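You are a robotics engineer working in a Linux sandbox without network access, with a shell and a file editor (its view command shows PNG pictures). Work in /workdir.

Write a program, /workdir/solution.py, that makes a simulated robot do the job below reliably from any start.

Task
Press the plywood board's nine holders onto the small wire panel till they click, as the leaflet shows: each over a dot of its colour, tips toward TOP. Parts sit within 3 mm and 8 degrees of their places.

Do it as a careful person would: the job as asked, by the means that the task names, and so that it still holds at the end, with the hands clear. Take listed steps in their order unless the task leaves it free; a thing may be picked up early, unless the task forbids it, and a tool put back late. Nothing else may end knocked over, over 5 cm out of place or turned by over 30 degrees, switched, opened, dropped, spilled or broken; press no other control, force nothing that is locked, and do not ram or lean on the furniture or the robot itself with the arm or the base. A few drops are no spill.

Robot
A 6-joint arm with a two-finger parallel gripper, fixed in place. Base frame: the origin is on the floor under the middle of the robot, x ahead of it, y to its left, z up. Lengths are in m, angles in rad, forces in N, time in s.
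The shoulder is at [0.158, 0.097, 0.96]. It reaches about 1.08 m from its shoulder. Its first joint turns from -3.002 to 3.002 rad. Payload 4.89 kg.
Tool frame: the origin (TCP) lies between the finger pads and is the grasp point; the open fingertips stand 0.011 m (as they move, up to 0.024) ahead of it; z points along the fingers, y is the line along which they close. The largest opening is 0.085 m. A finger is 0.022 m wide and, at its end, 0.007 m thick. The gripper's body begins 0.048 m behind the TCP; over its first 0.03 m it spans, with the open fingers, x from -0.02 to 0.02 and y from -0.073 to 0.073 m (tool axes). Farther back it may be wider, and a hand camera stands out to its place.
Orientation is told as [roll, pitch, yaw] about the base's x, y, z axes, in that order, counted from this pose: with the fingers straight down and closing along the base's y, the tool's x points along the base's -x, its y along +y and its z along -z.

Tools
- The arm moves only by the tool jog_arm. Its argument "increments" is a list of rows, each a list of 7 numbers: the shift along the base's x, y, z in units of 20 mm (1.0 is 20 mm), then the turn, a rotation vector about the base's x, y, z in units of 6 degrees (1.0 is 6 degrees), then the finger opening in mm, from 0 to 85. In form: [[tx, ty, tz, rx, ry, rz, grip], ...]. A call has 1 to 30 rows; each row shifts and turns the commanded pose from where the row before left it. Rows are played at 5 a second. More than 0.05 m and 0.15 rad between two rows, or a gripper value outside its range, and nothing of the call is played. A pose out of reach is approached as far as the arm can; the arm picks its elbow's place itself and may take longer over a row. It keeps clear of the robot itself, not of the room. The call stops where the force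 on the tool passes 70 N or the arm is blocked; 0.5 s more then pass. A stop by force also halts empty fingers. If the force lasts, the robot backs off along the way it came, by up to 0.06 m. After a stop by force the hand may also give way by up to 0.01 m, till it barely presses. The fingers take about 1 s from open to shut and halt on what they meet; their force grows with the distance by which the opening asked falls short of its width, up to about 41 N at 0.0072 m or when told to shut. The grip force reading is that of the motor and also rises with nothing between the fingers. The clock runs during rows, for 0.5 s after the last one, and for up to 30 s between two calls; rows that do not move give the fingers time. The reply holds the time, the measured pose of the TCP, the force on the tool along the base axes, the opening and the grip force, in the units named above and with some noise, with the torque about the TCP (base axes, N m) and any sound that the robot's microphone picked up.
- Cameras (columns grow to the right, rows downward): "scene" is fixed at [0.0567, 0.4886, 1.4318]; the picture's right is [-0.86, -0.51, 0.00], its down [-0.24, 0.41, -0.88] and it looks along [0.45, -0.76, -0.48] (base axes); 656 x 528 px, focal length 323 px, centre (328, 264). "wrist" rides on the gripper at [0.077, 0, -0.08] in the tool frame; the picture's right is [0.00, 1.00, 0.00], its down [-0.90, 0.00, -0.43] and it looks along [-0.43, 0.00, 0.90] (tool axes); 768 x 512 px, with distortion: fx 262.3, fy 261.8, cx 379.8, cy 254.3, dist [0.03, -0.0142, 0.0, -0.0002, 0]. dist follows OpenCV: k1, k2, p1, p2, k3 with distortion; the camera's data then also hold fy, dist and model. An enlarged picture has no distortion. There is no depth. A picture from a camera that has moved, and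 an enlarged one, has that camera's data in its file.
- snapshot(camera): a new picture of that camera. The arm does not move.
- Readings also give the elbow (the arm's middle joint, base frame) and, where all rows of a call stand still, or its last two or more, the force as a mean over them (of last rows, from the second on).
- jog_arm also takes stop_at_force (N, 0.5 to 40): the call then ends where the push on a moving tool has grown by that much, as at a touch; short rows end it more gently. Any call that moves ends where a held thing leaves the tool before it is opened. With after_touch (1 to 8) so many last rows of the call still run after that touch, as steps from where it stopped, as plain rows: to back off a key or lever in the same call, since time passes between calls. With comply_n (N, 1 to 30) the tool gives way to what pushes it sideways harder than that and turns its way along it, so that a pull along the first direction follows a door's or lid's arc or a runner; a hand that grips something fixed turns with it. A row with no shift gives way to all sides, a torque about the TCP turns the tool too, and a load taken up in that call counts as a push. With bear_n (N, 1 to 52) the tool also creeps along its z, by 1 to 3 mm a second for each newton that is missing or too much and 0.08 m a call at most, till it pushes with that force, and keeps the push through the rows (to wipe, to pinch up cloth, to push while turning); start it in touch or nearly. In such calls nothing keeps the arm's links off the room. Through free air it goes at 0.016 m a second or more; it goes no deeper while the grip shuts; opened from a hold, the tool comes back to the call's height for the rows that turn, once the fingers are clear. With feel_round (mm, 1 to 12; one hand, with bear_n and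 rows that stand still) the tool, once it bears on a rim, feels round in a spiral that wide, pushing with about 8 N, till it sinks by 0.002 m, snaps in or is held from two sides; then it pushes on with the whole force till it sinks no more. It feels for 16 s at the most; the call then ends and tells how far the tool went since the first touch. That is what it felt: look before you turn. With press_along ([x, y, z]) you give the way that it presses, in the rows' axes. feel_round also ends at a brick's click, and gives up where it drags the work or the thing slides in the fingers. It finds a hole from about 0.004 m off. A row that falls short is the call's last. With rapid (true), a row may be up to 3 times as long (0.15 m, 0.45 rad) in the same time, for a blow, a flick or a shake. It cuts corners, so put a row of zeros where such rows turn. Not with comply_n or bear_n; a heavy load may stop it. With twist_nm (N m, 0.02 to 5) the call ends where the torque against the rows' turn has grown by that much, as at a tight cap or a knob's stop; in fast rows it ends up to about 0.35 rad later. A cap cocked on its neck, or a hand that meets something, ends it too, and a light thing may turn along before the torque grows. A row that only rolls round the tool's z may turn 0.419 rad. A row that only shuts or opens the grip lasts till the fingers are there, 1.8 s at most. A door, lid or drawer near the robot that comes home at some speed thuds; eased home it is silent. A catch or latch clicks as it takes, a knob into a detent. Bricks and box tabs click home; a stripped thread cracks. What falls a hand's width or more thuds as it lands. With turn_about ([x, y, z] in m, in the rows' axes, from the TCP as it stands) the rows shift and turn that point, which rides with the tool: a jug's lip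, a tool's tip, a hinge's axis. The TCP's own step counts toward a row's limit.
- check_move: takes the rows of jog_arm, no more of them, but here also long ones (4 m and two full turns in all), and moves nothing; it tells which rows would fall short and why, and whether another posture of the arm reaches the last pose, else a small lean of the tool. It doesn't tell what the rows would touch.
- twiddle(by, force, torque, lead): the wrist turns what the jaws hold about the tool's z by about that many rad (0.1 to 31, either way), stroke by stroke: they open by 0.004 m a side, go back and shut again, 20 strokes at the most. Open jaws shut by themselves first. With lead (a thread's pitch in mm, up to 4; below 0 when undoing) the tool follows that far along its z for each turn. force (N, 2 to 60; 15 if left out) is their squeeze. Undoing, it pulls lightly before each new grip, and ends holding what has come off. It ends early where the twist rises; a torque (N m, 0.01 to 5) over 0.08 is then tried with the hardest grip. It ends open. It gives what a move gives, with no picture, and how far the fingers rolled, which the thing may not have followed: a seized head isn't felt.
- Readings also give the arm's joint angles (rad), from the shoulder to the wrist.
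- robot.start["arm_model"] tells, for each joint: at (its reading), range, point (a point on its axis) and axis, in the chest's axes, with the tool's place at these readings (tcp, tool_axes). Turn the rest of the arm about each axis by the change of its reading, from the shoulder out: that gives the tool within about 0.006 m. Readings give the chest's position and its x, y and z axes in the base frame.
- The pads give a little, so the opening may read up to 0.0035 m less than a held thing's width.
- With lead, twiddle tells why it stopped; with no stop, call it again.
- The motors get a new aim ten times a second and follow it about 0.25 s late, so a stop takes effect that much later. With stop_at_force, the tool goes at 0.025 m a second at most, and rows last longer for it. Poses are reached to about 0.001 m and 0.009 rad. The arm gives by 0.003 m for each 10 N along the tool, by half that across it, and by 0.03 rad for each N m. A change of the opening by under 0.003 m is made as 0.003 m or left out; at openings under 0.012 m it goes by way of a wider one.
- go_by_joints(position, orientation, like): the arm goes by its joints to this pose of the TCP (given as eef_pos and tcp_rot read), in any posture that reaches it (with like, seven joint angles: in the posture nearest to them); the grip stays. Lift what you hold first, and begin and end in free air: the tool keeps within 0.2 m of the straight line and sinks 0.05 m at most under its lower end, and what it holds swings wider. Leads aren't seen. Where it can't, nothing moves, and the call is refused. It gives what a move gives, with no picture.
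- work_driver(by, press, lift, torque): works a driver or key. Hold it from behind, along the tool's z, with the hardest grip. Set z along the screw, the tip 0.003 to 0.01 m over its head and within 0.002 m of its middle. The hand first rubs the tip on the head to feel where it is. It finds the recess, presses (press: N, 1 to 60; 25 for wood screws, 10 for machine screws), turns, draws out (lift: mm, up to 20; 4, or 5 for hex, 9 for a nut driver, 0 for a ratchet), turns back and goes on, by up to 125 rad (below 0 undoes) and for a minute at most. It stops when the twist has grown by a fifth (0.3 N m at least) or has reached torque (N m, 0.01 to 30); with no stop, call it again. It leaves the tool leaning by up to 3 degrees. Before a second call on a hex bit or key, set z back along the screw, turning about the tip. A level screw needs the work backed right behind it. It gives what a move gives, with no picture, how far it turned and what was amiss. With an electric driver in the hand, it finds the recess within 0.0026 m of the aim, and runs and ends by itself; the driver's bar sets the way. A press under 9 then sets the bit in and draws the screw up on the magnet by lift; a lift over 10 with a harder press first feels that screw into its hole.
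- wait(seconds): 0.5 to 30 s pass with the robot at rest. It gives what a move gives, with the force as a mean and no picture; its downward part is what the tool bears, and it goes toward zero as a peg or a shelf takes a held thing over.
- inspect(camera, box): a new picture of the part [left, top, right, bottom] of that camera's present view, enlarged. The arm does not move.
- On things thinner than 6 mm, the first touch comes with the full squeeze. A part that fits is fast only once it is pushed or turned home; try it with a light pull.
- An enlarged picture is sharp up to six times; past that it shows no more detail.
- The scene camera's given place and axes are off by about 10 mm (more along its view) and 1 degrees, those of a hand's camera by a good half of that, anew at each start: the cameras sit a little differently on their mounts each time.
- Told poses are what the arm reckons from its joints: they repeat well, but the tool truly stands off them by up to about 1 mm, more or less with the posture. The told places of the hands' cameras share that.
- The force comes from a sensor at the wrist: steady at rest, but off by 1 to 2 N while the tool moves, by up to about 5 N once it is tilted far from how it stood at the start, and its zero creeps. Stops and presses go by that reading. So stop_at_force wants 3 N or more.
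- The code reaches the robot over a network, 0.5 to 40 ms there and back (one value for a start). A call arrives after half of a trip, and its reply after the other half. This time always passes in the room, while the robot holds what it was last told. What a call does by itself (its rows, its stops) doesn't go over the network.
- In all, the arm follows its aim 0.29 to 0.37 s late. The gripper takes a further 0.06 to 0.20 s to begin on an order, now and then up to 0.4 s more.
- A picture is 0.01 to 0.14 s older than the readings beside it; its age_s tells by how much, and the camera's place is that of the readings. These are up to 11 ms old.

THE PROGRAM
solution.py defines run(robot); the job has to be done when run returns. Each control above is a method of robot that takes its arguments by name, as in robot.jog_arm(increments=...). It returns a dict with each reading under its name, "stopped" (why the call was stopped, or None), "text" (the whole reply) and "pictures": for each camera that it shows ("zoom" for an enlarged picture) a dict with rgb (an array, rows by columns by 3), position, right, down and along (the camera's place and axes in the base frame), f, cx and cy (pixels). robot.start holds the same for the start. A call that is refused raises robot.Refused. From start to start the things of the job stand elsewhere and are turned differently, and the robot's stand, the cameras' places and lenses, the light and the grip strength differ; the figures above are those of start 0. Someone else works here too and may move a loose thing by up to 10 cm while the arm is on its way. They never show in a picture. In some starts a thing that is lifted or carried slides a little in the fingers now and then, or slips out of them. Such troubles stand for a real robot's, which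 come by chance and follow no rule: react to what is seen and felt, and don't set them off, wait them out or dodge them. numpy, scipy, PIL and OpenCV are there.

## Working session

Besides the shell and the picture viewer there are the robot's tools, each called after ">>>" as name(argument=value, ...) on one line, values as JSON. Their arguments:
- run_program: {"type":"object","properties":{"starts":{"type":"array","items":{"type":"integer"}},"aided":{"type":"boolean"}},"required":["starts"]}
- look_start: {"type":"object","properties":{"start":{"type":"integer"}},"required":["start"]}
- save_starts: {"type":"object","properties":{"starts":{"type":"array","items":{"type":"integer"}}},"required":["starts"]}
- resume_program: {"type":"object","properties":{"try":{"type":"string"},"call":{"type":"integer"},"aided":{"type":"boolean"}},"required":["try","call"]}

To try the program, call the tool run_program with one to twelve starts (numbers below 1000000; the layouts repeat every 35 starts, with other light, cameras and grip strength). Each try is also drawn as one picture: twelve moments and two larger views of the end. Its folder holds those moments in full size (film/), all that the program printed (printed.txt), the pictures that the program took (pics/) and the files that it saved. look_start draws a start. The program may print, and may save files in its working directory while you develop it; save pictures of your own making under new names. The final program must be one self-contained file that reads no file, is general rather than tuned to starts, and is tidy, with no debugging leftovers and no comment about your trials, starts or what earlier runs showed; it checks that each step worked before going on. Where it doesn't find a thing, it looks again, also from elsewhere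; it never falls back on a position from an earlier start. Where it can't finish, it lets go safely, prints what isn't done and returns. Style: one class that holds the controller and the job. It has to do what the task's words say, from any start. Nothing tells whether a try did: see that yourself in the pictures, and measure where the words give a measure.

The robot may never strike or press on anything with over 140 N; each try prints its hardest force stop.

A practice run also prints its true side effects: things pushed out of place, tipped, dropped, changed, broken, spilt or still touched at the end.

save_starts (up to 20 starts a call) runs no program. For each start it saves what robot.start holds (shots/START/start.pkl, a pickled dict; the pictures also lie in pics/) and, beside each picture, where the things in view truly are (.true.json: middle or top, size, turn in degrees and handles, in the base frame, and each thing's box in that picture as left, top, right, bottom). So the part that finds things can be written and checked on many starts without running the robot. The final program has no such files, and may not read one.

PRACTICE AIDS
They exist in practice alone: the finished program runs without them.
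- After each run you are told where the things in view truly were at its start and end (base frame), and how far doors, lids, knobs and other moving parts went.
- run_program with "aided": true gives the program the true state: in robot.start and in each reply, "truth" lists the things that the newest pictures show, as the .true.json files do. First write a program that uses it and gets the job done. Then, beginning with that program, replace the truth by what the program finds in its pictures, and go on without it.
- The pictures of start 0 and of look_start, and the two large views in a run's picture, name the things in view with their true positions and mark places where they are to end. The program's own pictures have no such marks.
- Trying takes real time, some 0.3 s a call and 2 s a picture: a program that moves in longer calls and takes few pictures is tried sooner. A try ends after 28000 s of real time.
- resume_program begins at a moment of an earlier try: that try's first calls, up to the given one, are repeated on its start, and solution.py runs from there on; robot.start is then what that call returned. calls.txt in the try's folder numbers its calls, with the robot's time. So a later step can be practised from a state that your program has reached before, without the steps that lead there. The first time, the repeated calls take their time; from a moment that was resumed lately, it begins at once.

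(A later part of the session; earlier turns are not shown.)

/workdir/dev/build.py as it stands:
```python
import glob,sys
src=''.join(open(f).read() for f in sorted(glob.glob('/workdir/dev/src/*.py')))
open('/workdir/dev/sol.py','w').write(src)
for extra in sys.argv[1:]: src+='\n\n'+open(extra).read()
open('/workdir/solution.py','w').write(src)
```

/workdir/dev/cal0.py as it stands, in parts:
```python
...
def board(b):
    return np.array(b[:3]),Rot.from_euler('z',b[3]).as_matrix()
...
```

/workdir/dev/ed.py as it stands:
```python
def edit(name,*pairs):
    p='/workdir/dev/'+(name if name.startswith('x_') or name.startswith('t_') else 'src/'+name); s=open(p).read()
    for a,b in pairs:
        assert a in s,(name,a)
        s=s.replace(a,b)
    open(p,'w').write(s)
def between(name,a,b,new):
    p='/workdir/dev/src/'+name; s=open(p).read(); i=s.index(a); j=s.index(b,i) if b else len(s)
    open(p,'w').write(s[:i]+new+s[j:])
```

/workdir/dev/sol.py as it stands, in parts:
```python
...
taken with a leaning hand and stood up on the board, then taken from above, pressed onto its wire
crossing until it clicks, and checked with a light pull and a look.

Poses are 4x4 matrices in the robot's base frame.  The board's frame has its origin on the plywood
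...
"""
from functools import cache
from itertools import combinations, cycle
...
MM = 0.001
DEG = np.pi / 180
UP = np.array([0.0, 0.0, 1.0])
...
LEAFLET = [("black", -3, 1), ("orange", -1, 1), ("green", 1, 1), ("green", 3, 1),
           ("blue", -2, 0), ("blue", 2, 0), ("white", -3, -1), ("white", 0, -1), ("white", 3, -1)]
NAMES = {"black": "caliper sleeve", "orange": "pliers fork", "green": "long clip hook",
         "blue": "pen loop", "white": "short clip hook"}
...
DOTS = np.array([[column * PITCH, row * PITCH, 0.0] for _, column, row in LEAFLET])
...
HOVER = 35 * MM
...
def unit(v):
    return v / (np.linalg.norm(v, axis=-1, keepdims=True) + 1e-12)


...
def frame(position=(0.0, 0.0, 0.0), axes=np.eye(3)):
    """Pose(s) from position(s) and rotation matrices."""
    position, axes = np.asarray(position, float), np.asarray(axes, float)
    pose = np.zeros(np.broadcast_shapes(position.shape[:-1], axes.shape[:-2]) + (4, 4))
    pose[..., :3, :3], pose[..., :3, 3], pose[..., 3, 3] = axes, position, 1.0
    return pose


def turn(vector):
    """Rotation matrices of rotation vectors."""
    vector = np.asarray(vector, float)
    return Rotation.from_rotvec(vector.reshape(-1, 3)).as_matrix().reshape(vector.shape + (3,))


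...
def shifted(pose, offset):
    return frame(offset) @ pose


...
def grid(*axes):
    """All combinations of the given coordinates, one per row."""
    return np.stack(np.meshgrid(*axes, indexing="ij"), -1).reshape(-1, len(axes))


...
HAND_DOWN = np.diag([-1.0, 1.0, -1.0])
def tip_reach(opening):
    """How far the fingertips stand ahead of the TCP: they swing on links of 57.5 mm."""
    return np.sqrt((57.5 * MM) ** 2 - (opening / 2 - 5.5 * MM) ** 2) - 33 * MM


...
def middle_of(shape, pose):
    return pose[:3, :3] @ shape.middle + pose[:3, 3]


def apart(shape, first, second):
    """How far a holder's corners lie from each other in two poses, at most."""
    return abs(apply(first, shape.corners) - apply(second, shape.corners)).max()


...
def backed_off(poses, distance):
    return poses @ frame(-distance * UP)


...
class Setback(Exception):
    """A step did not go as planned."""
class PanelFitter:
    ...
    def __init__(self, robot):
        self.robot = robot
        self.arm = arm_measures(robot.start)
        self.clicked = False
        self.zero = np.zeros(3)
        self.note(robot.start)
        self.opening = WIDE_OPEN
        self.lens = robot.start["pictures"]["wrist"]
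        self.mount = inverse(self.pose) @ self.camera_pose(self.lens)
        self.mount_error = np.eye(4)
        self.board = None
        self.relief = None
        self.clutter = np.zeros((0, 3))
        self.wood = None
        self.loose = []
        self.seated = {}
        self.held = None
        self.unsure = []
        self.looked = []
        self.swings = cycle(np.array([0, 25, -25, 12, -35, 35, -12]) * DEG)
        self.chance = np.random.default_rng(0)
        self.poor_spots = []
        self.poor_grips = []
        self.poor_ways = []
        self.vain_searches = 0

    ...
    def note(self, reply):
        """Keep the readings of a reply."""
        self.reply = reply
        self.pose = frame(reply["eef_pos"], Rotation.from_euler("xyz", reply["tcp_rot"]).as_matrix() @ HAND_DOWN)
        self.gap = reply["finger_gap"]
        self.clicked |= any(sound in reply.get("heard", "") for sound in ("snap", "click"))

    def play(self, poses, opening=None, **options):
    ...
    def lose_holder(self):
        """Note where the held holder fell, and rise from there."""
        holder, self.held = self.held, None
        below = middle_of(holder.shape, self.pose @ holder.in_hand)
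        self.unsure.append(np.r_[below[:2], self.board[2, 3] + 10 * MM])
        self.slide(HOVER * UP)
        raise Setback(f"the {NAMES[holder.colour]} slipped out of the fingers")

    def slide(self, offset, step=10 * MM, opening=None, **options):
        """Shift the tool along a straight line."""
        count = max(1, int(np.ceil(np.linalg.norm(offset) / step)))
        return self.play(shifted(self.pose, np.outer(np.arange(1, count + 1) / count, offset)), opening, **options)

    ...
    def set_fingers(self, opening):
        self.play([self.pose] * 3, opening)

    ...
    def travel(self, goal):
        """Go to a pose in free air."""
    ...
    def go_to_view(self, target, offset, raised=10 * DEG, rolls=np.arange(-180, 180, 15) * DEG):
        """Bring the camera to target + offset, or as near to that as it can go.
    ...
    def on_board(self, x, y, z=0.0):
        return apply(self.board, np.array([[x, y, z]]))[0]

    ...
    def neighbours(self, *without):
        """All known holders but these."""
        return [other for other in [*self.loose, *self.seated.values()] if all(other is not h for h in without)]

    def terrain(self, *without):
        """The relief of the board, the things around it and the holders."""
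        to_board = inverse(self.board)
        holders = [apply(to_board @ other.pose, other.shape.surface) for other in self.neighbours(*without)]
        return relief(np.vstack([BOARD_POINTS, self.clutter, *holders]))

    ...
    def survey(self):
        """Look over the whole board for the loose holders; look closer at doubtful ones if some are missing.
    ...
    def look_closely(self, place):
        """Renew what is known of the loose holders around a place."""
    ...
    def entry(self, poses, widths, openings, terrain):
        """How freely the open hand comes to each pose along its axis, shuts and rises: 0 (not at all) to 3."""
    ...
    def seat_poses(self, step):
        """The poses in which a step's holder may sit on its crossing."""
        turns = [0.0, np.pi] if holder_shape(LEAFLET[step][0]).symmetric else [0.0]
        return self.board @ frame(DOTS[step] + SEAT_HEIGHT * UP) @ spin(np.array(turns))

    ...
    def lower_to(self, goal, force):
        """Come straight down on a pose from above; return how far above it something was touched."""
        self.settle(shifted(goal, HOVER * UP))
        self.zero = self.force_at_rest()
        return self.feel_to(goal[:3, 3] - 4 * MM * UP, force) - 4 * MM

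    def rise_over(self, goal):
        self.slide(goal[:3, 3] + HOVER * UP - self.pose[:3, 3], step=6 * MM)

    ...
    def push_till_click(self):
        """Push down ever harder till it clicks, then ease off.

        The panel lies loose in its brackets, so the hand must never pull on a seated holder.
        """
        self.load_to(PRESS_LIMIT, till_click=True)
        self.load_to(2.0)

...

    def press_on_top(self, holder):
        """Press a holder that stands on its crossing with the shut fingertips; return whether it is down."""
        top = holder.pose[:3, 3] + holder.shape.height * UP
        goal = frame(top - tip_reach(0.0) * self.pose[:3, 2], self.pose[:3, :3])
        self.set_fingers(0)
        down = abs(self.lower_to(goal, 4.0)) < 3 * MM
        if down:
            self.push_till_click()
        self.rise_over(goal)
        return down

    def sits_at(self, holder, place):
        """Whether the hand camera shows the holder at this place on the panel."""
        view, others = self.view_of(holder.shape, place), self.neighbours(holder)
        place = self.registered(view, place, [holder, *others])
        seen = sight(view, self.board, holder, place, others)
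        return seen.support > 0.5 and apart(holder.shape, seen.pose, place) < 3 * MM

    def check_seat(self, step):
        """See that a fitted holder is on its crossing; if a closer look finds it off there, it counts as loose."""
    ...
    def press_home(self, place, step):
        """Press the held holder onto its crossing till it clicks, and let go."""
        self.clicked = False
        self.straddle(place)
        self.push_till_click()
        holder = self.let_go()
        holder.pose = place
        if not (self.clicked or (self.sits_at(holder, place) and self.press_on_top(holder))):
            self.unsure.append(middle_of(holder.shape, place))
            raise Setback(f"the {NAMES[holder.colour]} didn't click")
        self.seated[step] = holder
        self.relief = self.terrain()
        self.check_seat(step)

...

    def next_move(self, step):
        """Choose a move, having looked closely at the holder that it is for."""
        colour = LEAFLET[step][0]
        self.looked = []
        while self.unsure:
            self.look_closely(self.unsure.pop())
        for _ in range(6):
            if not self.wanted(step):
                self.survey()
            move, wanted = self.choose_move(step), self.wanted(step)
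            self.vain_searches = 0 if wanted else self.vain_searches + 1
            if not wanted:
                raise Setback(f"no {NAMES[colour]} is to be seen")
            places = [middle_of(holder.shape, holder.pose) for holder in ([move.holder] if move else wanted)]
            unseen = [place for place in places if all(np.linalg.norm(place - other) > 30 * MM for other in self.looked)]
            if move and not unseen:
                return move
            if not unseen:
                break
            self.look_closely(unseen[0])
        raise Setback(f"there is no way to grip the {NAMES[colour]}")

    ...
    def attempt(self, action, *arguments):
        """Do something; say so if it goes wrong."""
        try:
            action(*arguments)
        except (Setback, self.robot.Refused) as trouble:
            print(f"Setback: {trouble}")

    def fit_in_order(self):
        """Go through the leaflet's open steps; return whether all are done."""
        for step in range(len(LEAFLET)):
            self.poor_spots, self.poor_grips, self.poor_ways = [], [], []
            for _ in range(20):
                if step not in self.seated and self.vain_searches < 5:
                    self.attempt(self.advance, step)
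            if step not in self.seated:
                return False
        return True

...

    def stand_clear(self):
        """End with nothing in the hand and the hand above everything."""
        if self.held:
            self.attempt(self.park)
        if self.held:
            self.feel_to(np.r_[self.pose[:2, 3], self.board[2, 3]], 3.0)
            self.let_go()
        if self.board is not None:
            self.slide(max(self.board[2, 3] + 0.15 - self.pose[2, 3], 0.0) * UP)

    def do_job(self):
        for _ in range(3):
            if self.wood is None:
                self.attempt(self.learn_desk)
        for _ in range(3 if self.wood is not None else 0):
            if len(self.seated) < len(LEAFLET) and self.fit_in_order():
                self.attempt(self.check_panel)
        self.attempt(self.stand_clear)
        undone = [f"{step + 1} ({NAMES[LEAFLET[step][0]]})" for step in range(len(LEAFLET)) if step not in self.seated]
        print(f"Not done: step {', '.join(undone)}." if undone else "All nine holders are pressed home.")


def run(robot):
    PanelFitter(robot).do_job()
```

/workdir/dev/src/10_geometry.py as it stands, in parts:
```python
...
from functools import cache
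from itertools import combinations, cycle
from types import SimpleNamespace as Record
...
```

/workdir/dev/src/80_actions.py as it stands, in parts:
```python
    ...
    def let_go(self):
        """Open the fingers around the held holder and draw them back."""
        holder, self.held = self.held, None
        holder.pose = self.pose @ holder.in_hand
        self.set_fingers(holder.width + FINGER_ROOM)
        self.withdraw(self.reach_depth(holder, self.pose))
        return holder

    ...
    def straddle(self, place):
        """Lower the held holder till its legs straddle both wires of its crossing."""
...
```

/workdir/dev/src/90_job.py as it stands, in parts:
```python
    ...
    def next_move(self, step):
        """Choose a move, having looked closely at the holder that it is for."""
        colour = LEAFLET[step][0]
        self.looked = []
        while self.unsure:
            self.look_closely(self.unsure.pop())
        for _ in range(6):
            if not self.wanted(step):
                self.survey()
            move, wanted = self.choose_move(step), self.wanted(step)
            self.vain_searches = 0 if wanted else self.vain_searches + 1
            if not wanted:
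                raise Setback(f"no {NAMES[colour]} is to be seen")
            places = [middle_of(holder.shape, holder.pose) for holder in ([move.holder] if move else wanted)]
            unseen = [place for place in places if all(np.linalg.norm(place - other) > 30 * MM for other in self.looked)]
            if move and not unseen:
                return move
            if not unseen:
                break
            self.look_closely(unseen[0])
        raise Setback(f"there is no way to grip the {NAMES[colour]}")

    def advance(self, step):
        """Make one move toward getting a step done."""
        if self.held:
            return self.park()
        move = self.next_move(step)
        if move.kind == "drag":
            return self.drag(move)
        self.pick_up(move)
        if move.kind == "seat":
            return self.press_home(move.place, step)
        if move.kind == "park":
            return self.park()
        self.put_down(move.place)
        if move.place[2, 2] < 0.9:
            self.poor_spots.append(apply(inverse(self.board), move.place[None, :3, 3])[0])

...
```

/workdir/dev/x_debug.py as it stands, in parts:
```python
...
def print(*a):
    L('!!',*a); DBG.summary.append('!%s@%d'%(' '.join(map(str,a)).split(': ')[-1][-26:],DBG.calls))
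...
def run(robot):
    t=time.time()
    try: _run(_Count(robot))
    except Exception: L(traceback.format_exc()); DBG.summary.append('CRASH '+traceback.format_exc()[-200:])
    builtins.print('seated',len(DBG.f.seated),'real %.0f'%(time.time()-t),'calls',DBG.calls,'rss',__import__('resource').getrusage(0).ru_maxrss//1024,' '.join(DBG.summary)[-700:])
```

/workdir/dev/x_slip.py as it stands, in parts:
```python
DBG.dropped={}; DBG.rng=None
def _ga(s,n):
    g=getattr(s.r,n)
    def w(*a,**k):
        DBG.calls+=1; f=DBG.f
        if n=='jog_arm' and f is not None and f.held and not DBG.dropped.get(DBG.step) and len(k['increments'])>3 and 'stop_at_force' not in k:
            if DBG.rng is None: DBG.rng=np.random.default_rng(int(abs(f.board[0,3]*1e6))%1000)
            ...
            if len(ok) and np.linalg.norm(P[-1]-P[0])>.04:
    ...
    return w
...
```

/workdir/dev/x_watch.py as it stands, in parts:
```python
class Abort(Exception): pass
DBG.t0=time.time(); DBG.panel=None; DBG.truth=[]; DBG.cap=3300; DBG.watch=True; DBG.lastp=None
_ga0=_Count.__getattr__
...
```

```bash
cd /workdir/dev; python3 - <<'E'
from ed import *
edit('70_control.py',
("""        self.clicked = False
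        self.zero""","""        self.clicked = False
        self.pops = []
        self.zero"""),
("""        self.clicked |= any(sound in reply.get("heard", "") for sound in ("snap", "click"))
""","""        heard = reply.get("heard", "")
        self.clicked |= "snap" in heard or "click" in heard
        if "pop" in heard:
            self.pops.append(self.pose[:3, 3])
"""),
("""        self.slide(HOVER * UP)
        raise Setback(f"the {NAMES[holder.colour]} slipped""","""        self.slide(HOVER * UP)
        if self.gap > 2.5 * MM:  # the fingers have caught it again
            self.held, holder.width = holder, self.gap
        raise Setback(f"the {NAMES[holder.colour]} slipped"""))
between('80_actions.py','    def press_on_top','    def sits_at','''    def press_on_top(self, holder):
        """Press a holder that stands on its crossing with the shut fingertips; return whether it is down."""
        outward = unit((holder.pose[:3, 3] - self.arm.shoulder) * [1, 1, 0])
        tilt, roll = grid([0, 10 * DEG, 20 * DEG], [0, np.pi]).T
        axes = turn(np.outer(tilt, np.cross(outward, UP))) @ holder.pose[:3, :3] @ turn(np.outer(roll, UP)) @ HAND_DOWN
        goals = backed_off(frame(holder.pose[:3, 3] + holder.shape.height * UP, axes), tip_reach(0.0))
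        goal = goals[self.entry(goals, 0.0, 0.0, self.terrain(holder)).argmax()]
        self.set_fingers(0)
        self.travel(shifted(goal, HOVER * UP))
        down = -3 * MM < self.lower_to(goal, 4.0) < 6 * MM
        if down:
            self.clicked = False
            self.push_till_click()
        self.rise_over(goal)
        return down

''')
edit('80_actions.py',("""        holder.pose = place
        if not (self.clicked""","""        holder.pose = place
        if not (self.clicked"""))
edit('90_job.py',
("""        while self.unsure:
            self.look_closely(self.unsure.pop())
        for _""","""        self.look_for_lost()
        for _"""),
("""    def next_move(self, step):""","""    def look_for_lost(self):
        \"\"\"Look where a holder may have gone; while one is missing, from other sides too, and then everywhere.\"\"\"
        while self.unsure:
            place = self.unsure.pop()
            self.look_closely(place)
            if len(self.neighbours()) < len(LEAFLET):
                self.look_closely(place)
            if len(self.neighbours()) < len(LEAFLET) and not self.unsure:
                self.survey()

    def next_move(self, step):"""))
between('90_job.py','    def fit_in_order','    def stand_clear','''    def open_steps(self):
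        return [step for step in range(len(LEAFLET)) if step not in self.seated]

    def work_on(self, step):
        """Make moves toward a step for as long as it is the leaflet's first open one, within reason."""
        self.poor_spots, self.poor_grips, self.poor_ways = [], [], []
        for _ in range(20):
            if self.open_steps()[:1] == [step] and self.vain_searches < 5:
                self.attempt(self.advance, step)

    def check_again(self, step):
        """Look at a fitted holder once more, and press it again if something was heard to pop out near it."""
        holder = self.seated[step]
        self.go_to_view(self.on_board(*DOTS[step]), self.board[:3, :3] @ [0, -0.05, 0.2], raised=14 * DEG)
        self.check_seat(step)
        if any(np.linalg.norm((place - holder.pose[:3, 3])[:2]) < 70 * MM for place in self.pops):
            self.press_on_top(holder)

''')
between('90_job.py','    def do_job','def run(robot)','''    def do_job(self):
        for _ in range(3):
            if self.wood is None:
                self.attempt(self.learn_desk)
        rounds = Counter()
        while self.wood is not None and self.open_steps() and rounds[self.open_steps()[0]] < 3:
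            step = self.open_steps()[0]
            rounds[step] += 1
            self.work_on(step)
            if not self.open_steps():
                for step in range(len(LEAFLET)):
                    self.attempt(self.check_again, step)
        self.attempt(self.stand_clear)
        undone = ", ".join(f"{step + 1} ({NAMES[LEAFLET[step][0]]})" for step in self.open_steps())
        print(f"Not done: step {undone}." if undone else "All nine holders are pressed home.")


''')
edit('10_geometry.py',("from functools import cache","from collections import Counter\nfrom functools import cache"),
("""crossing until it clicks, and checked with a light pull and a look.
""","""crossing until it clicks, and checked with a look.  One that slips out of the fingers is found
again and, if it lies on the panel, threaded out from between the wires.
"""))
E
python3 build.py; python3 -m pyflakes sol.py 2>&1 | head; awk 'length>120' sol.py | wc -l; sed -n '/def press_home/,$p' src/80_actions.py; grep -n '"heard"\|heard' x_debug.py | cut -c1-120
```

```text
python3.13: No module named pyflakes
10
    def press_home(self, place, step):
        """Press the held holder onto its crossing till it clicks, and let go."""
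        self.clicked = False
        self.straddle(place)
        self.push_till_click()
        holder = self.let_go()
        holder.pose = place
        if not (self.clicked or (self.sits_at(holder, place) and self.press_on_top(holder))):
            self.unsure.append(middle_of(holder.shape, place))
            raise Setback(f"the {NAMES[holder.colour]} didn't click")
        self.seated[step] = holder
        self.relief = self.terrain()
        self.check_seat(step)
61:    if reply.get('heard') not in (None,'snap'): L('   HEARD',reply['heard'])
```

```bash
cd /workdir/dev; python3 - <<'E'
from ed import *
between('80_actions.py','    def press_home',None,'''    def count_as_seated(self, holder, place, step):
        holder.pose, self.seated[step] = place, holder
        self.loose = [other for other in self.loose if other is not holder]
        self.relief = self.terrain()
        self.check_seat(step)

    def press_home(self, place, step):
        """Press the held holder onto its crossing till it clicks, and let go."""
        self.clicked = False
        self.straddle(place)
        self.push_till_click()
        holder = self.let_go()
        if not self.clicked:
            self.unsure.append(middle_of(holder.shape, place))
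            raise Setback(f"the {NAMES[holder.colour]} didn't click")
        self.count_as_seated(holder, place, step)

    def press_in_place(self, step):
        """If a loose holder already stands on a step's crossing, press it home from above."""
        for holder, place in product(self.loose, self.seat_poses(step)):
            if holder.colour == LEAFLET[step][0] and apart(holder.shape, holder.pose, place) < 4 * MM:
                self.looked = []
                if self.press_on_top(holder):
                    self.count_as_seated(holder, place, step)
                return
''')
edit('10_geometry.py',("combinations, cycle","combinations, cycle, product"))
edit('90_job.py',("""        self.looked = []
        self.look_for_lost()
        for _""","""        for _"""),
("""        move = self.next_move(step)
        if move.kind == "drag":""","""        self.looked = []
        self.look_for_lost()
        self.attempt(self.press_in_place, step)
        if step in self.seated:
            return
        move = self.next_move(step)
        if move.kind == "drag":"""))
E
grep -n "def advance" -A26 src/90_job.py; cd ..;  python3 dev/build.py dev/x_debug.py dev/x_slip.py dev/x_watch.py; python3 -c "import solution"; rm -f log.txt
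```

```text
82:    def advance(self, step):
83-        """Make one move toward getting a step done."""
84-        if self.held:
85-            return self.park()
86-        self.looked = []
87-        self.look_for_lost()
88-        self.attempt(self.press_in_place, step)
89-        if step in self.seated:
90-            return
91-        move = self.next_move(step)
92-        if move.kind == "drag":
93-            return self.drag(move)
94-        self.pick_up(move)
95-        if move.kind == "seat":
96-            return self.press_home(move.place, step)
97-        if move.kind == "park":
98-            return self.park()
99-        self.put_down(move.place)
100-        if move.place[2, 2] < 0.9:
101-            self.poor_spots.append(apply(inverse(self.board), move.place[None, :3, 3])[0])
102-
103-    def attempt(self, action, *arguments):
104-        """Do something; say so if it goes wrong."""
105-        try:
106-            action(*arguments)
107-        except (Setback, self.robot.Refused) as trouble:
108-            print(f"Setback: {trouble}")
```

```bash
cd /workdir; sed -i 's/DBG.cap=3300/DBG.cap=5400/' dev/x_watch.py; sed -i "s/' '.join(DBG.summary)\[-700:\]/' '.join(DBG.summary).replace('slipped out of the fingers','slip')[-600:]/; s/DBG.summary.append('CRASH '+traceback.format_exc()\[-200:\])/DBG.summary.append('CRASH '+traceback.format_exc().strip().split(chr(10))[-1][-80:])/" dev/x_debug.py
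python3 dev/build.py dev/x_debug.py dev/x_slip.py dev/x_watch.py; python3 -c "import solution"; rm -f log.txt; rm -rf runs/019_*/pics; df -h /workdir | tail -1
```

```text
/dev/vda        252G  4.0G   78G   5% /
```

>>> run_program(starts=[15,16,17,0,6,9], aided=true)

```text
start 15: the program ran to its end; ended at 2061 s after 1076 calls; force stops 0; side effects: none; picture: runs/020_start15/film.png
truly, at the start (base frame, m): caliper sleeve middle [0.865, 0.351, 0.878], turned 24.0 degrees; pliers fork middle [0.8, -0.186, 0.877], turned 35.0 degrees; long clip hook middle [0.734, 0.182, 0.868], turned 108.0 degrees; long clip hook middle [0.911, -0.168, 0.877], turned 70.0 degrees; pen loop middle [0.877, -0.185, 0.878], turned -7.0 degrees; pen loop middle [0.966, 0.158, 0.876], turned -65.0 degrees; short clip hook middle [0.744, 0.306, 0.874], turned -171.0 degrees; short clip hook middle [0.828, -0.107, 0.878], turned 141.0 degrees; short clip hook middle [0.781, -0.11, 0.878], turned 14.0 degrees
truly, at the end (base frame, m): caliper sleeve middle [0.887, 0.19, 0.884], turned 91.0 degrees; pliers fork middle [0.887, 0.117, 0.894], turned -90.0 degrees; long clip hook middle [0.887, 0.044, 0.9], turned -91.0 degrees; long clip hook middle [0.887, -0.029, 0.9], turned -90.0 degrees; pen loop middle [0.851, 0.007, 0.889], turned 90.0 degrees; pen loop middle [0.851, 0.153, 0.889], turned 90.0 degrees; short clip hook middle [0.814, -0.029, 0.888], turned -90.0 degrees; short clip hook middle [0.814, 0.19, 0.888], turned -90.0 degrees; short clip hook middle [0.814, 0.08, 0.888], turned -90.0 degrees; small wire panel middle [0.851, 0.08, 0.879], turned -90.0 degrees; tool panel project board middle [0.855, 0.08, 0.876], turned -90.0 degrees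; printed hook middle [1.031, 0.084, 0.864], turned -140.0 degrees; bench scale tare button middle [1.029, -0.155, 0.879], slid to -0.0 (shut 0.0, open 0.002); printed test cube middle [1.11, 0.065, 0.87], turned -75.0 degrees; printed peg middle [1.02, 0.205, 0.875], turned -90.0 degrees; bench scale middle [1.115, -0.1, 0.869], turned -90.0 degrees
truly, parts that move: bench scale tare button slides from 0 (shut) to 2 (open) mm: -0 at the start, -0 to -0 on the way, -0 at the end; printer file button slides from 0 (shut) to 2 (open) mm: -0 at the start, -0 to -0 on the way, -0 at the end
seated 9 real 2441 calls 1076 rss 504 blau blaS !slip@83 !TOP PRESS@89 oral orau oraS !slip@173 oraS W greu !slip@232 greu W greS grel greu greS !slip@353 greS W bluu bluS !slip@425 blul W bluu bluS !slip@488 bluS W !der is caught on the wires@506 bluS W blul bluu bluS !slip@605 blul W bluu !slip@646 bluS whiu whiS !slip@717 whil W whiu !de out between the fingers@758 !PARK@758 !slip@760 whiu whiS whiu whiS !slip@858 whil W whiu whiS whiu whiS !slip@979 whil W whiu whiS ! holders are pressed home.@1076

start 16: the program ran to its end; ended at 2141 s after 1134 calls; force stops 0; side effects: none; picture: runs/020_start16/film.png
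truly, at the start (base frame, m): caliper sleeve middle [0.913, 0.253, 0.878], turned 102.0 degrees; pliers fork middle [0.743, -0.022, 0.875], turned 67.0 degrees; long clip hook middle [0.854, 0.255, 0.877], turned 167.0 degrees; long clip hook middle [0.937, -0.226, 0.878], turned -72.0 degrees; pen loop middle [0.881, -0.22, 0.878], turned -49.0 degrees; pen loop middle [0.75, 0.337, 0.874], turned 40.0 degrees; short clip hook middle [0.769, 0.227, 0.878], turned 118.0 degrees; short clip hook middle [0.842, -0.218, 0.878], turned 37.0 degrees; short clip hook middle [0.911, -0.146, 0.878], turned -11.0 degrees; small wire panel middle [0.851, 0.03, 0.879], turned -90.0 degrees
truly, at the end (base frame, m): caliper sleeve middle [0.887, 0.139, 0.884], turned 90.0 degrees; pliers fork middle [0.887, 0.066, 0.894], turned -90.0 degrees; long clip hook middle [0.887, -0.007, 0.9], turned -91.0 degrees; long clip hook middle [0.887, -0.08, 0.9], turned -90.0 degrees; pen loop middle [0.851, -0.043, 0.889], turned -90.0 degrees; pen loop middle [0.851, 0.103, 0.889], turned 90.0 degrees; short clip hook middle [0.814, 0.139, 0.888], turned -90.0 degrees; short clip hook middle [0.814, 0.03, 0.888], turned -90.0 degrees; short clip hook middle [0.814, -0.08, 0.888], turned -90.0 degrees; small wire panel middle [0.851, 0.03, 0.879], turned -90.0 degrees; tool panel project board middle [0.855, 0.03, 0.876], turned -90.0 degrees; printed hook middle [1.031, 0.034, 0.864], turned -140.0 degrees; bench scale tare button middle [1.029, -0.205, 0.879], slid to -0.0 (shut 0.0, open 0.002); thick printed peg middle [1.005, 0.105, 0.875], turned -90.0 degrees; filament scrap middle [1.033, -0.278, 0.861], turned -60.0 degrees; printed peg middle [1.02, 0.155, 0.875], turned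 -90.0 degrees
truly, parts that move: bench scale tare button slides from 0 (shut) to 2 (open) mm: -0 at the start, -0 to -0 on the way, -0 at the end; printer heat button slides from 0 (shut) to 2 (open) mm: -0 at the start, -0 to -0 on the way, -0 at the end
seated 9 real 2536 calls 1134 rss 523 blal blau blaS !slip@104 blaD blaD blau W blaS orau !slip@206 oral orau oraS greu greS !slip@327 !TOP PRESS@333 grel ~ greu !slip@389 greu !slip@412 greu greS !slip@457 !TOP PRESS@463 bluu bluS !slip@521 bluu W bluS blul bluu bluS !slip@640 bluu W bluS whiu ! is no longer where it was@704 whiu whiS !slip@749 whiu W whiS !slip@790 whiu whiS whil whiu whiS !slip@911 whiu W whiS whil whiu whiS !slip@1032 whil W whiu whiS ! holders are pressed home.@1134

start 17: the program ran to its end; ended at 2363 s after 1146 calls; force stops 0; side effects: none; picture: runs/020_start17/film.png
truly, at the start (base frame, m): caliper sleeve middle [0.817, 0.357, 0.878], turned -49.0 degrees; pliers fork middle [0.882, -0.061, 0.878], turned 154.0 degrees; long clip hook middle [0.871, 0.324, 0.877], turned -70.0 degrees; long clip hook middle [0.789, -0.144, 0.877], turned 153.0 degrees; pen loop middle [0.916, -0.128, 0.875], turned -32.0 degrees; pen loop middle [0.693, 0.07, 0.875], turned 82.0 degrees; short clip hook middle [0.723, 0.342, 0.878], turned -141.0 degrees; short clip hook middle [0.88, -0.1, 0.878], turned -169.0 degrees; short clip hook middle [0.8, -0.073, 0.878], turned 169.0 degrees
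truly, at the end (base frame, m): caliper sleeve middle [0.837, 0.24, 0.884], turned -90.0 degrees; pliers fork middle [0.837, 0.167, 0.894], turned -90.0 degrees; long clip hook middle [0.837, 0.021, 0.9], turned -90.0 degrees; long clip hook middle [0.837, 0.094, 0.9], turned -90.0 degrees; pen loop middle [0.801, 0.057, 0.889], turned -90.0 degrees; pen loop middle [0.801, 0.203, 0.889], turned 90.0 degrees; short clip hook middle [0.764, 0.021, 0.888], turned -90.0 degrees; short clip hook middle [0.764, 0.13, 0.888], turned -90.0 degrees; short clip hook middle [0.764, 0.24, 0.888], turned -90.0 degrees; small wire panel middle [0.801, 0.13, 0.879], turned -90.0 degrees; tool panel project board middle [0.805, 0.13, 0.876], turned -90.0 degrees; thick printed peg middle [0.955, 0.205, 0.875], turned -90.0 degrees; bench scale middle [1.065, -0.05, 0.869], turned -90.0 degrees; printed test cube middle [1.06, 0.115, 0.87], turned -75.0 degrees; printed peg middle [0.97, 0.255, 0.875], turned -90.0 degrees; printed hook middle [1.051, 0.221, 0.864], turned -65.0 degrees
truly, parts that move: bench scale tare button slides from 0 (shut) to 2 (open) mm: -0 at the start, -0 to -0 on the way, -0 at the end; printer power switch turns from -11 (shut) to 11 (open) degrees: -11 at the start, -11 to -11 on the way, -11 at the end; printer print button slides from 0 (shut) to 2 (open) mm: -0 at the start, -0 to -0 on the way, -0 at the end; printer file button slides from 0 (shut) to 2 (open) mm: -0 at the start, -0 to -0 on the way, -0 at the end; printer heat button slides from 0 (shut) to 2 (open) mm: -0 at the start, -0 to -0 on the way, -0 at the end
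seated 9 real 2815 calls 1146 rss 491 blau blaS !slip@83 blal W !slip@101 blal W blau blaS orau oraS !slip@223 orau W oraS greu greS !slip@324 greu W greS grel greu greS !slip@441 !PARK@441 ~ ~ greu greS bluu !slip@531 bluu W bluS blul bluu bluS !slip@651 blul W bluu bluS whiu whiS !slip@782 whil W whiu whiS whiu whiS !slip@906 whil W whiu !slip@951 whiu whiS whiu whiS !slip@1052 whil W whiu whiS ! holders are pressed home.@1146

start 0: the program ran to its end; ended at 1100 s after 556 calls; force stops 0; side effects: wp blue4 is still touched; picture: runs/020_start0/film.png
truly, at the start (base frame, m): caliper sleeve middle [0.725, 0.212, 0.878], turned -104.0 degrees; pliers fork middle [0.638, -0.12, 0.872], turned 10.0 degrees; long clip hook middle [0.82, 0.208, 0.877], turned -120.0 degrees; long clip hook middle [0.688, -0.316, 0.873], turned -25.0 degrees; pen loop middle [0.76, -0.215, 0.878], turned 79.0 degrees; pen loop middle [0.867, 0.192, 0.869], turned 169.0 degrees; short clip hook middle [0.867, 0.157, 0.869], turned 91.0 degrees; short clip hook middle [0.867, -0.214, 0.869], turned 85.0 degrees; short clip hook middle [0.715, -0.282, 0.878], turned 116.0 degrees; small wire panel middle [0.751, -0.02, 0.879], turned -90.0 degrees
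truly, at the end (base frame, m): caliper sleeve middle [0.788, 0.089, 0.899], turned 90.0 degrees; pliers fork middle [0.787, 0.015, 0.906], turned -90.0 degrees; long clip hook middle [0.787, -0.131, 0.905], turned -90.0 degrees; long clip hook middle [0.787, -0.058, 0.908], turned -90.0 degrees; pen loop middle [0.772, 0.047, 0.899], turned 7.0 degrees; short clip hook middle [0.867, 0.157, 0.869], turned 91.0 degrees; short clip hook middle [0.867, -0.214, 0.869], turned 85.0 degrees; short clip hook middle [0.715, -0.282, 0.878], turned 116.0 degrees; small wire panel middle [0.751, -0.02, 0.888], turned -90.0 degrees; tool panel project board middle [0.755, -0.02, 0.876], turned -90.0 degrees; thick printed peg middle [0.905, 0.055, 0.875], turned -90.0 degrees; printed peg middle [0.92, 0.105, 0.875], turned -90.0 degrees; printed hook middle [0.931, -0.016, 0.864], turned -140.0 degrees; printed hook middle [1.001, 0.071, 0.864], turned -65.0 degrees; index card middle [0.93, 0.235, 0.861], turned -94.0 degrees; printed test cube middle [1.01, -0.035, 0.87], turned -75.0 degrees
truly, parts that move: bench scale tare button slides from 0 (shut) to 2 (open) mm: -0 at the start, -0 to -0 on the way, -0 at the end; print bed slides from -32 (shut) to 32 (open) mm: -0 at the start, -0 to -0 on the way, -0 at the end
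seated 4 real 1320 calls 556 rss 486 blau blaS !slip@89 blal W blau blaS oral !slip@188 orau W oraS greu greS !slip@288 greu W greS grel greu greS !slip@416 greu W greS blul bluu bluS !slip@540 bluu W CRASH <run_path>.Abort: panel moved [ 0.2  0.4 18.4] call 556

start 6: the program ran to its end; ended at 2880 s after 1229 calls; force stops 0; side effects: none; picture: runs/020_start6/film.png
truly, at the start (base frame, m): caliper sleeve middle [0.792, 0.22, 0.878], turned 160.0 degrees; pliers fork middle [0.829, -0.29, 0.877], turned 98.0 degrees; long clip hook middle [0.786, 0.292, 0.875], turned 81.0 degrees; long clip hook middle [0.92, -0.124, 0.868], turned 82.0 degrees; pen loop middle [0.741, -0.234, 0.878], turned -49.0 degrees; pen loop middle [0.875, 0.208, 0.878], turned -12.0 degrees; short clip hook middle [0.8, 0.26, 0.878], turned 50.0 degrees; short clip hook middle [0.787, -0.282, 0.878], turned 164.0 degrees; small wire panel middle [0.801, -0.02, 0.879], turned -90.0 degrees; tool panel project board middle [0.805, -0.02, 0.876], turned -90.0 degrees
truly, at the end (base frame, m): caliper sleeve middle [0.837, 0.09, 0.885], turned 90.0 degrees; pliers fork middle [0.837, 0.017, 0.895], turned -90.0 degrees; long clip hook middle [0.837, -0.056, 0.901], turned -90.0 degrees; long clip hook middle [0.837, -0.129, 0.901], turned -90.0 degrees; pen loop middle [0.798, 0.054, 0.888], turned -90.0 degrees; pen loop middle [0.813, 0.028, 0.879], turned -90.0 degrees; short clip hook middle [0.8, 0.26, 0.878], turned 50.0 degrees; small wire panel middle [0.801, -0.02, 0.879], turned -90.0 degrees; tool panel project board middle [0.805, -0.02, 0.876], turned -90.0 degrees; thick printed peg middle [0.955, 0.055, 0.875], turned -90.0 degrees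; printed peg middle [0.97, 0.105, 0.875], turned -90.0 degrees; printed hook middle [0.981, -0.016, 0.864], turned -140.0 degrees; printed hook middle [1.051, 0.071, 0.864], turned -65.0 degrees; printed test cube middle [1.06, -0.035, 0.87], turned -75.0 degrees; index card middle [0.98, 0.235, 0.861], turned -94.0 degrees; bench scale tare button middle [0.979, -0.255, 0.879], slid to -0.0 (shut 0.0, open 0.002)
truly, parts that move: bench scale tare button slides from 0 (shut) to 2 (open) mm: -0 at the start, -0 to -0 on the way, -0 at the end; print bed slides from -32 (shut) to 32 (open) mm: -0 at the start, -0 to -0 on the way, -0 at the end; printer carriage slides from -55 (shut) to 30 (open) mm: -0 at the start, -0 to -0 on the way, -0 at the end
seated 5 real 3718 calls 1229 rss 571 pen loop@994 !o way to grip the pen loop@1000 !o way to grip the pen loop@1006 !o way to grip the pen loop@1012 !o way to grip the pen loop@1018 !o way to grip the pen loop@1024 !o way to grip the pen loop@1030 !o way to grip the pen loop@1036 bluD !o way to grip the pen loop@1054 !o way to grip the pen loop@1060 bluD bluD bluD bluD bluD !o way to grip the pen loop@1126 !o way to grip the pen loop@1132 !o way to grip the pen loop@1138 bluD !o way to grip the pen loop@1156 !o way to grip the pen loop@1162 !o way to grip the pen loop@1168 bluD bluD bluD bluD bluD !ook), 9 (short clip hook).@1229

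start 9: the program ran to its end; ended at 3660 s after 1631 calls; force stops 0; side effects: none; picture: runs/020_start9/film.png
truly, at the start (base frame, m): caliper sleeve middle [0.9, 0.253, 0.878], turned 9.0 degrees; pliers fork middle [0.931, -0.155, 0.879], turned 41.0 degrees; long clip hook middle [0.806, 0.231, 0.877], turned -64.0 degrees; long clip hook middle [0.847, -0.246, 0.878], turned -54.0 degrees; pen loop middle [0.743, -0.177, 0.869], turned 9.0 degrees; pen loop middle [0.854, 0.358, 0.87], turned 8.0 degrees; short clip hook middle [0.853, 0.209, 0.878], turned 60.0 degrees; short clip hook middle [0.775, -0.23, 0.878], turned 83.0 degrees; short clip hook middle [0.836, -0.199, 0.878], turned -179.0 degrees
truly, at the end (base frame, m): caliper sleeve middle [0.888, 0.139, 0.884], turned 90.0 degrees; pliers fork middle [0.888, 0.066, 0.894], turned -90.0 degrees; long clip hook middle [0.888, -0.007, 0.9], turned -90.0 degrees; long clip hook middle [0.888, -0.08, 0.9], turned -90.0 degrees; pen loop middle [0.852, -0.043, 0.889], turned 90.0 degrees; pen loop middle [0.852, 0.103, 0.889], turned -90.0 degrees; short clip hook middle [0.834, 0.123, 0.878], turned 67.0 degrees; short clip hook middle [0.815, 0.03, 0.888], turned -90.0 degrees; short clip hook middle [0.815, 0.139, 0.888], turned -90.0 degrees; small wire panel middle [0.852, 0.03, 0.879], turned -90.0 degrees; tool panel project board middle [0.855, 0.03, 0.876], turned -90.0 degrees; thick printed peg middle [1.005, 0.105, 0.875], turned -90.0 degrees; printed peg middle [1.02, 0.155, 0.875], turned -90.0 degrees; index card middle [1.03, 0.285, 0.861], turned -94.0 degrees; printed test cube middle [1.11, 0.015, 0.87], turned -75.0 degrees; printed base plate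 middle [1.135, 0.265, 0.866], turned -86.0 degrees
truly, parts that move: bench scale tare button slides from 0 (shut) to 2 (open) mm: -0 at the start, -0 to -0 on the way, -0 at the end; printer print button slides from 0 (shut) to 2 (open) mm: -0 at the start, -0 to -0 on the way, -0 at the end; printer power switch turns from -11 (shut) to 11 (open) degrees: -11 at the start, -11 to -11 on the way, -11 at the end
seated 8 real 4560 calls 1631 rss 622 hiD whiD whiD whiD whiD whiD whiD whiD whiD whiD whiD whiD whiD whiD !o grip the short clip hook@1534 !o grip the short clip hook@1540 whiD !o grip the short clip hook@1558 !o grip the short clip hook@1564 !o grip the short clip hook@1570 !o grip the short clip hook@1576 !o grip the short clip hook@1582 !o grip the short clip hook@1588 !o grip the short clip hook@1594 !o grip the short clip hook@1600 !o grip the short clip hook@1606 !o grip the short clip hook@1612 !o grip the short clip hook@1618 !o grip the short clip hook@1624 !o grip the short clip hook@1630 !step 9 (short clip hook).@1631
```

```bash
cd /workdir
for r in 6 9 0; do echo == $r; n=$(grep -n "^DROP" runs/020_start$r/log.txt | tail -1 | cut -d: -f1); tail -n +$n runs/020_start$r/log.txt | grep "^ t[0-9]\|!!\|WAY\|wires\|DROP\|look#" | cut -c1-135 | sed 's/  */ /g' | awk '/look#/{l=$1" "$3; next} {print l,$0}' | head -14; done; python3 - <<'E'
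import cv2,numpy as np,glob
ims=[cv2.imread(sorted(glob.glob(f'runs/020_start{r}/k*.jpg'))[-1]) for r in (6,9,0)]
cv2.imwrite('v/a.jpg',cv2.resize(np.vstack(ims),None,fx=.75,fy=.75,interpolation=cv2.INTER_AREA))
E
```

```text
== 6
 DROP blue [-62. 15. 84.]
 !! Setback: the pen loop slipped out of the fingers
look#32 687  t1394 call 687 DRAG blue[-66 20 15] el31 az-166 s1.74 way [-10. 6. 0.] c14.00 lean 0
look#33 699  t1426 call 699 DRAG blue[-65 20 15] el31 az-166 s1.67 way [8. 8. 0.] c14.00 lean 0
look#34 711  t1457 call 711 DRAG blue[-64 21 15] el31 az-168 s1.71 way [-10. -6. 0.] c14.00 lean 0
look#35 723  t1488 call 723 DRAG blue[-64 21 15] el31 az-167 s1.73 way [-0. 12. 0.] c8.33 lean 0
look#36 735  t1524 call 735 DRAG blue[-64 21 15] el30 az-167 s1.74 way [12. 0. 0.] c14.00 lean 0
look#37 747  t1554 call 747 DRAG blue[-63 20 15] el31 az-168 s1.68 way [-10. 6. 0.] c10.51 lean 0
look#38 759 !! Setback: there is no way to grip the pen loop
look#39 765  t1606 call 765 DRAG blue[-64 20 15] el31 az-170 s1.74 way [8. 8. 0.] c8.81 lean 0
look#40 777  t1645 call 777 DRAG blue[-62 22 15] el30 az-171 s1.69 way [ 6. -6. 0.] c14.00 lean 0
look#41 789  t1678 call 789 DRAG blue[-63 21 15] el31 az-171 s1.70 way [-3. 12. 0.] c8.41 lean 0
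look#42 801 !! Setback: there is no way to grip the pen loop
look#43 807  t1729 call 807 DRAG blue[-64 20 15] el30 az-177 s1.75 way [-12. -3. 0.] c14.00 lean 0
== 9
 DROP white [-14. -30. 69.]
 !! Setback: the short clip hook slipped out of the fingers
look#48 1079  t2194 call 1079 DRAG white[-76 -22 16] el19 az0 s1.53 way [ -3. -12. 0.] c7.66 lean 0
look#49 1091  t2230 call 1091 DRAG white[-77 -19 13] el20 az0 s1.53 way [12. -3. 0.] c7.62 lean 0
look#50 1101  t2258 call 1101 DRAG white[-82 -20 12] el16 az0 s1.55 way [-10. 6. 0.] c14.00 lean 0
look#51 1113  t2283 call 1113 DRAG white[-81 -20 12] el15 az0 s1.48 way [ 0. -12. 0.] c14.00 lean 0
look#52 1125  t2318 call 1125 DRAG white[-82 -20 12] el15 az-1 s1.56 way [-12. -3. 0.] c14.00 lean 0
look#53 1137  t2344 call 1137 DRAG white[-84 -19 11] el13 az-3 s1.51 way [12. -0. 0.] c13.04 lean 0
look#54 1149  t2375 call 1149 DRAG white[-85 -19 12] el12 az-1 s1.54 way [ 6. -6. 0.] c14.00 lean 0
look#55 1161 !! Setback: there is no way to grip the short clip hook
look#56 1167  t2423 call 1167 DRAG white[-85 -19 12] el12 az0 s1.55 way [-10. 6. 0.] c14.00 lean 0
look#57 1179  t2456 call 1179 DRAG white[-92 -16 11] el9 az-9 s1.44 way [-12. -3. 0.] c11.36 lean 0
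look#58 1191  t2485 call 1191 DRAG white[-94 -17 9] el0 az-8 s1.17 way [12. -0. 0.] c14.00 lean 0
look#59 1203  t2520 call 1203 DRAG white[-94 -17 9] el0 az-8 s1.22 way [8. 8. 0.] c14.00 lean 0
== 0
 DROP blue [-49. 1. 69.]
 !! Setback: the pen loop slipped out of the fingers
look#24 546  t1079 call 546 stand blue[-66 22 14] el24 az-165 s1.70 c2.97 m0.18 axx w19 o28 lean 25>40 at[-210 -16]
look#24 546  WAY [-1. -1. 7.] [-2. 3. -4.]
look#24 546  wires 0.85 [-0.2 0. -0.5]
look#24 546  self.free_from_wires()
look#24 546  File "solution.py", line 1601, in free_from_wires
look#24 546  new_offset, new_support = self.wires_below()
look#24 546  File "solution.py", line 1590, in wires_below
```

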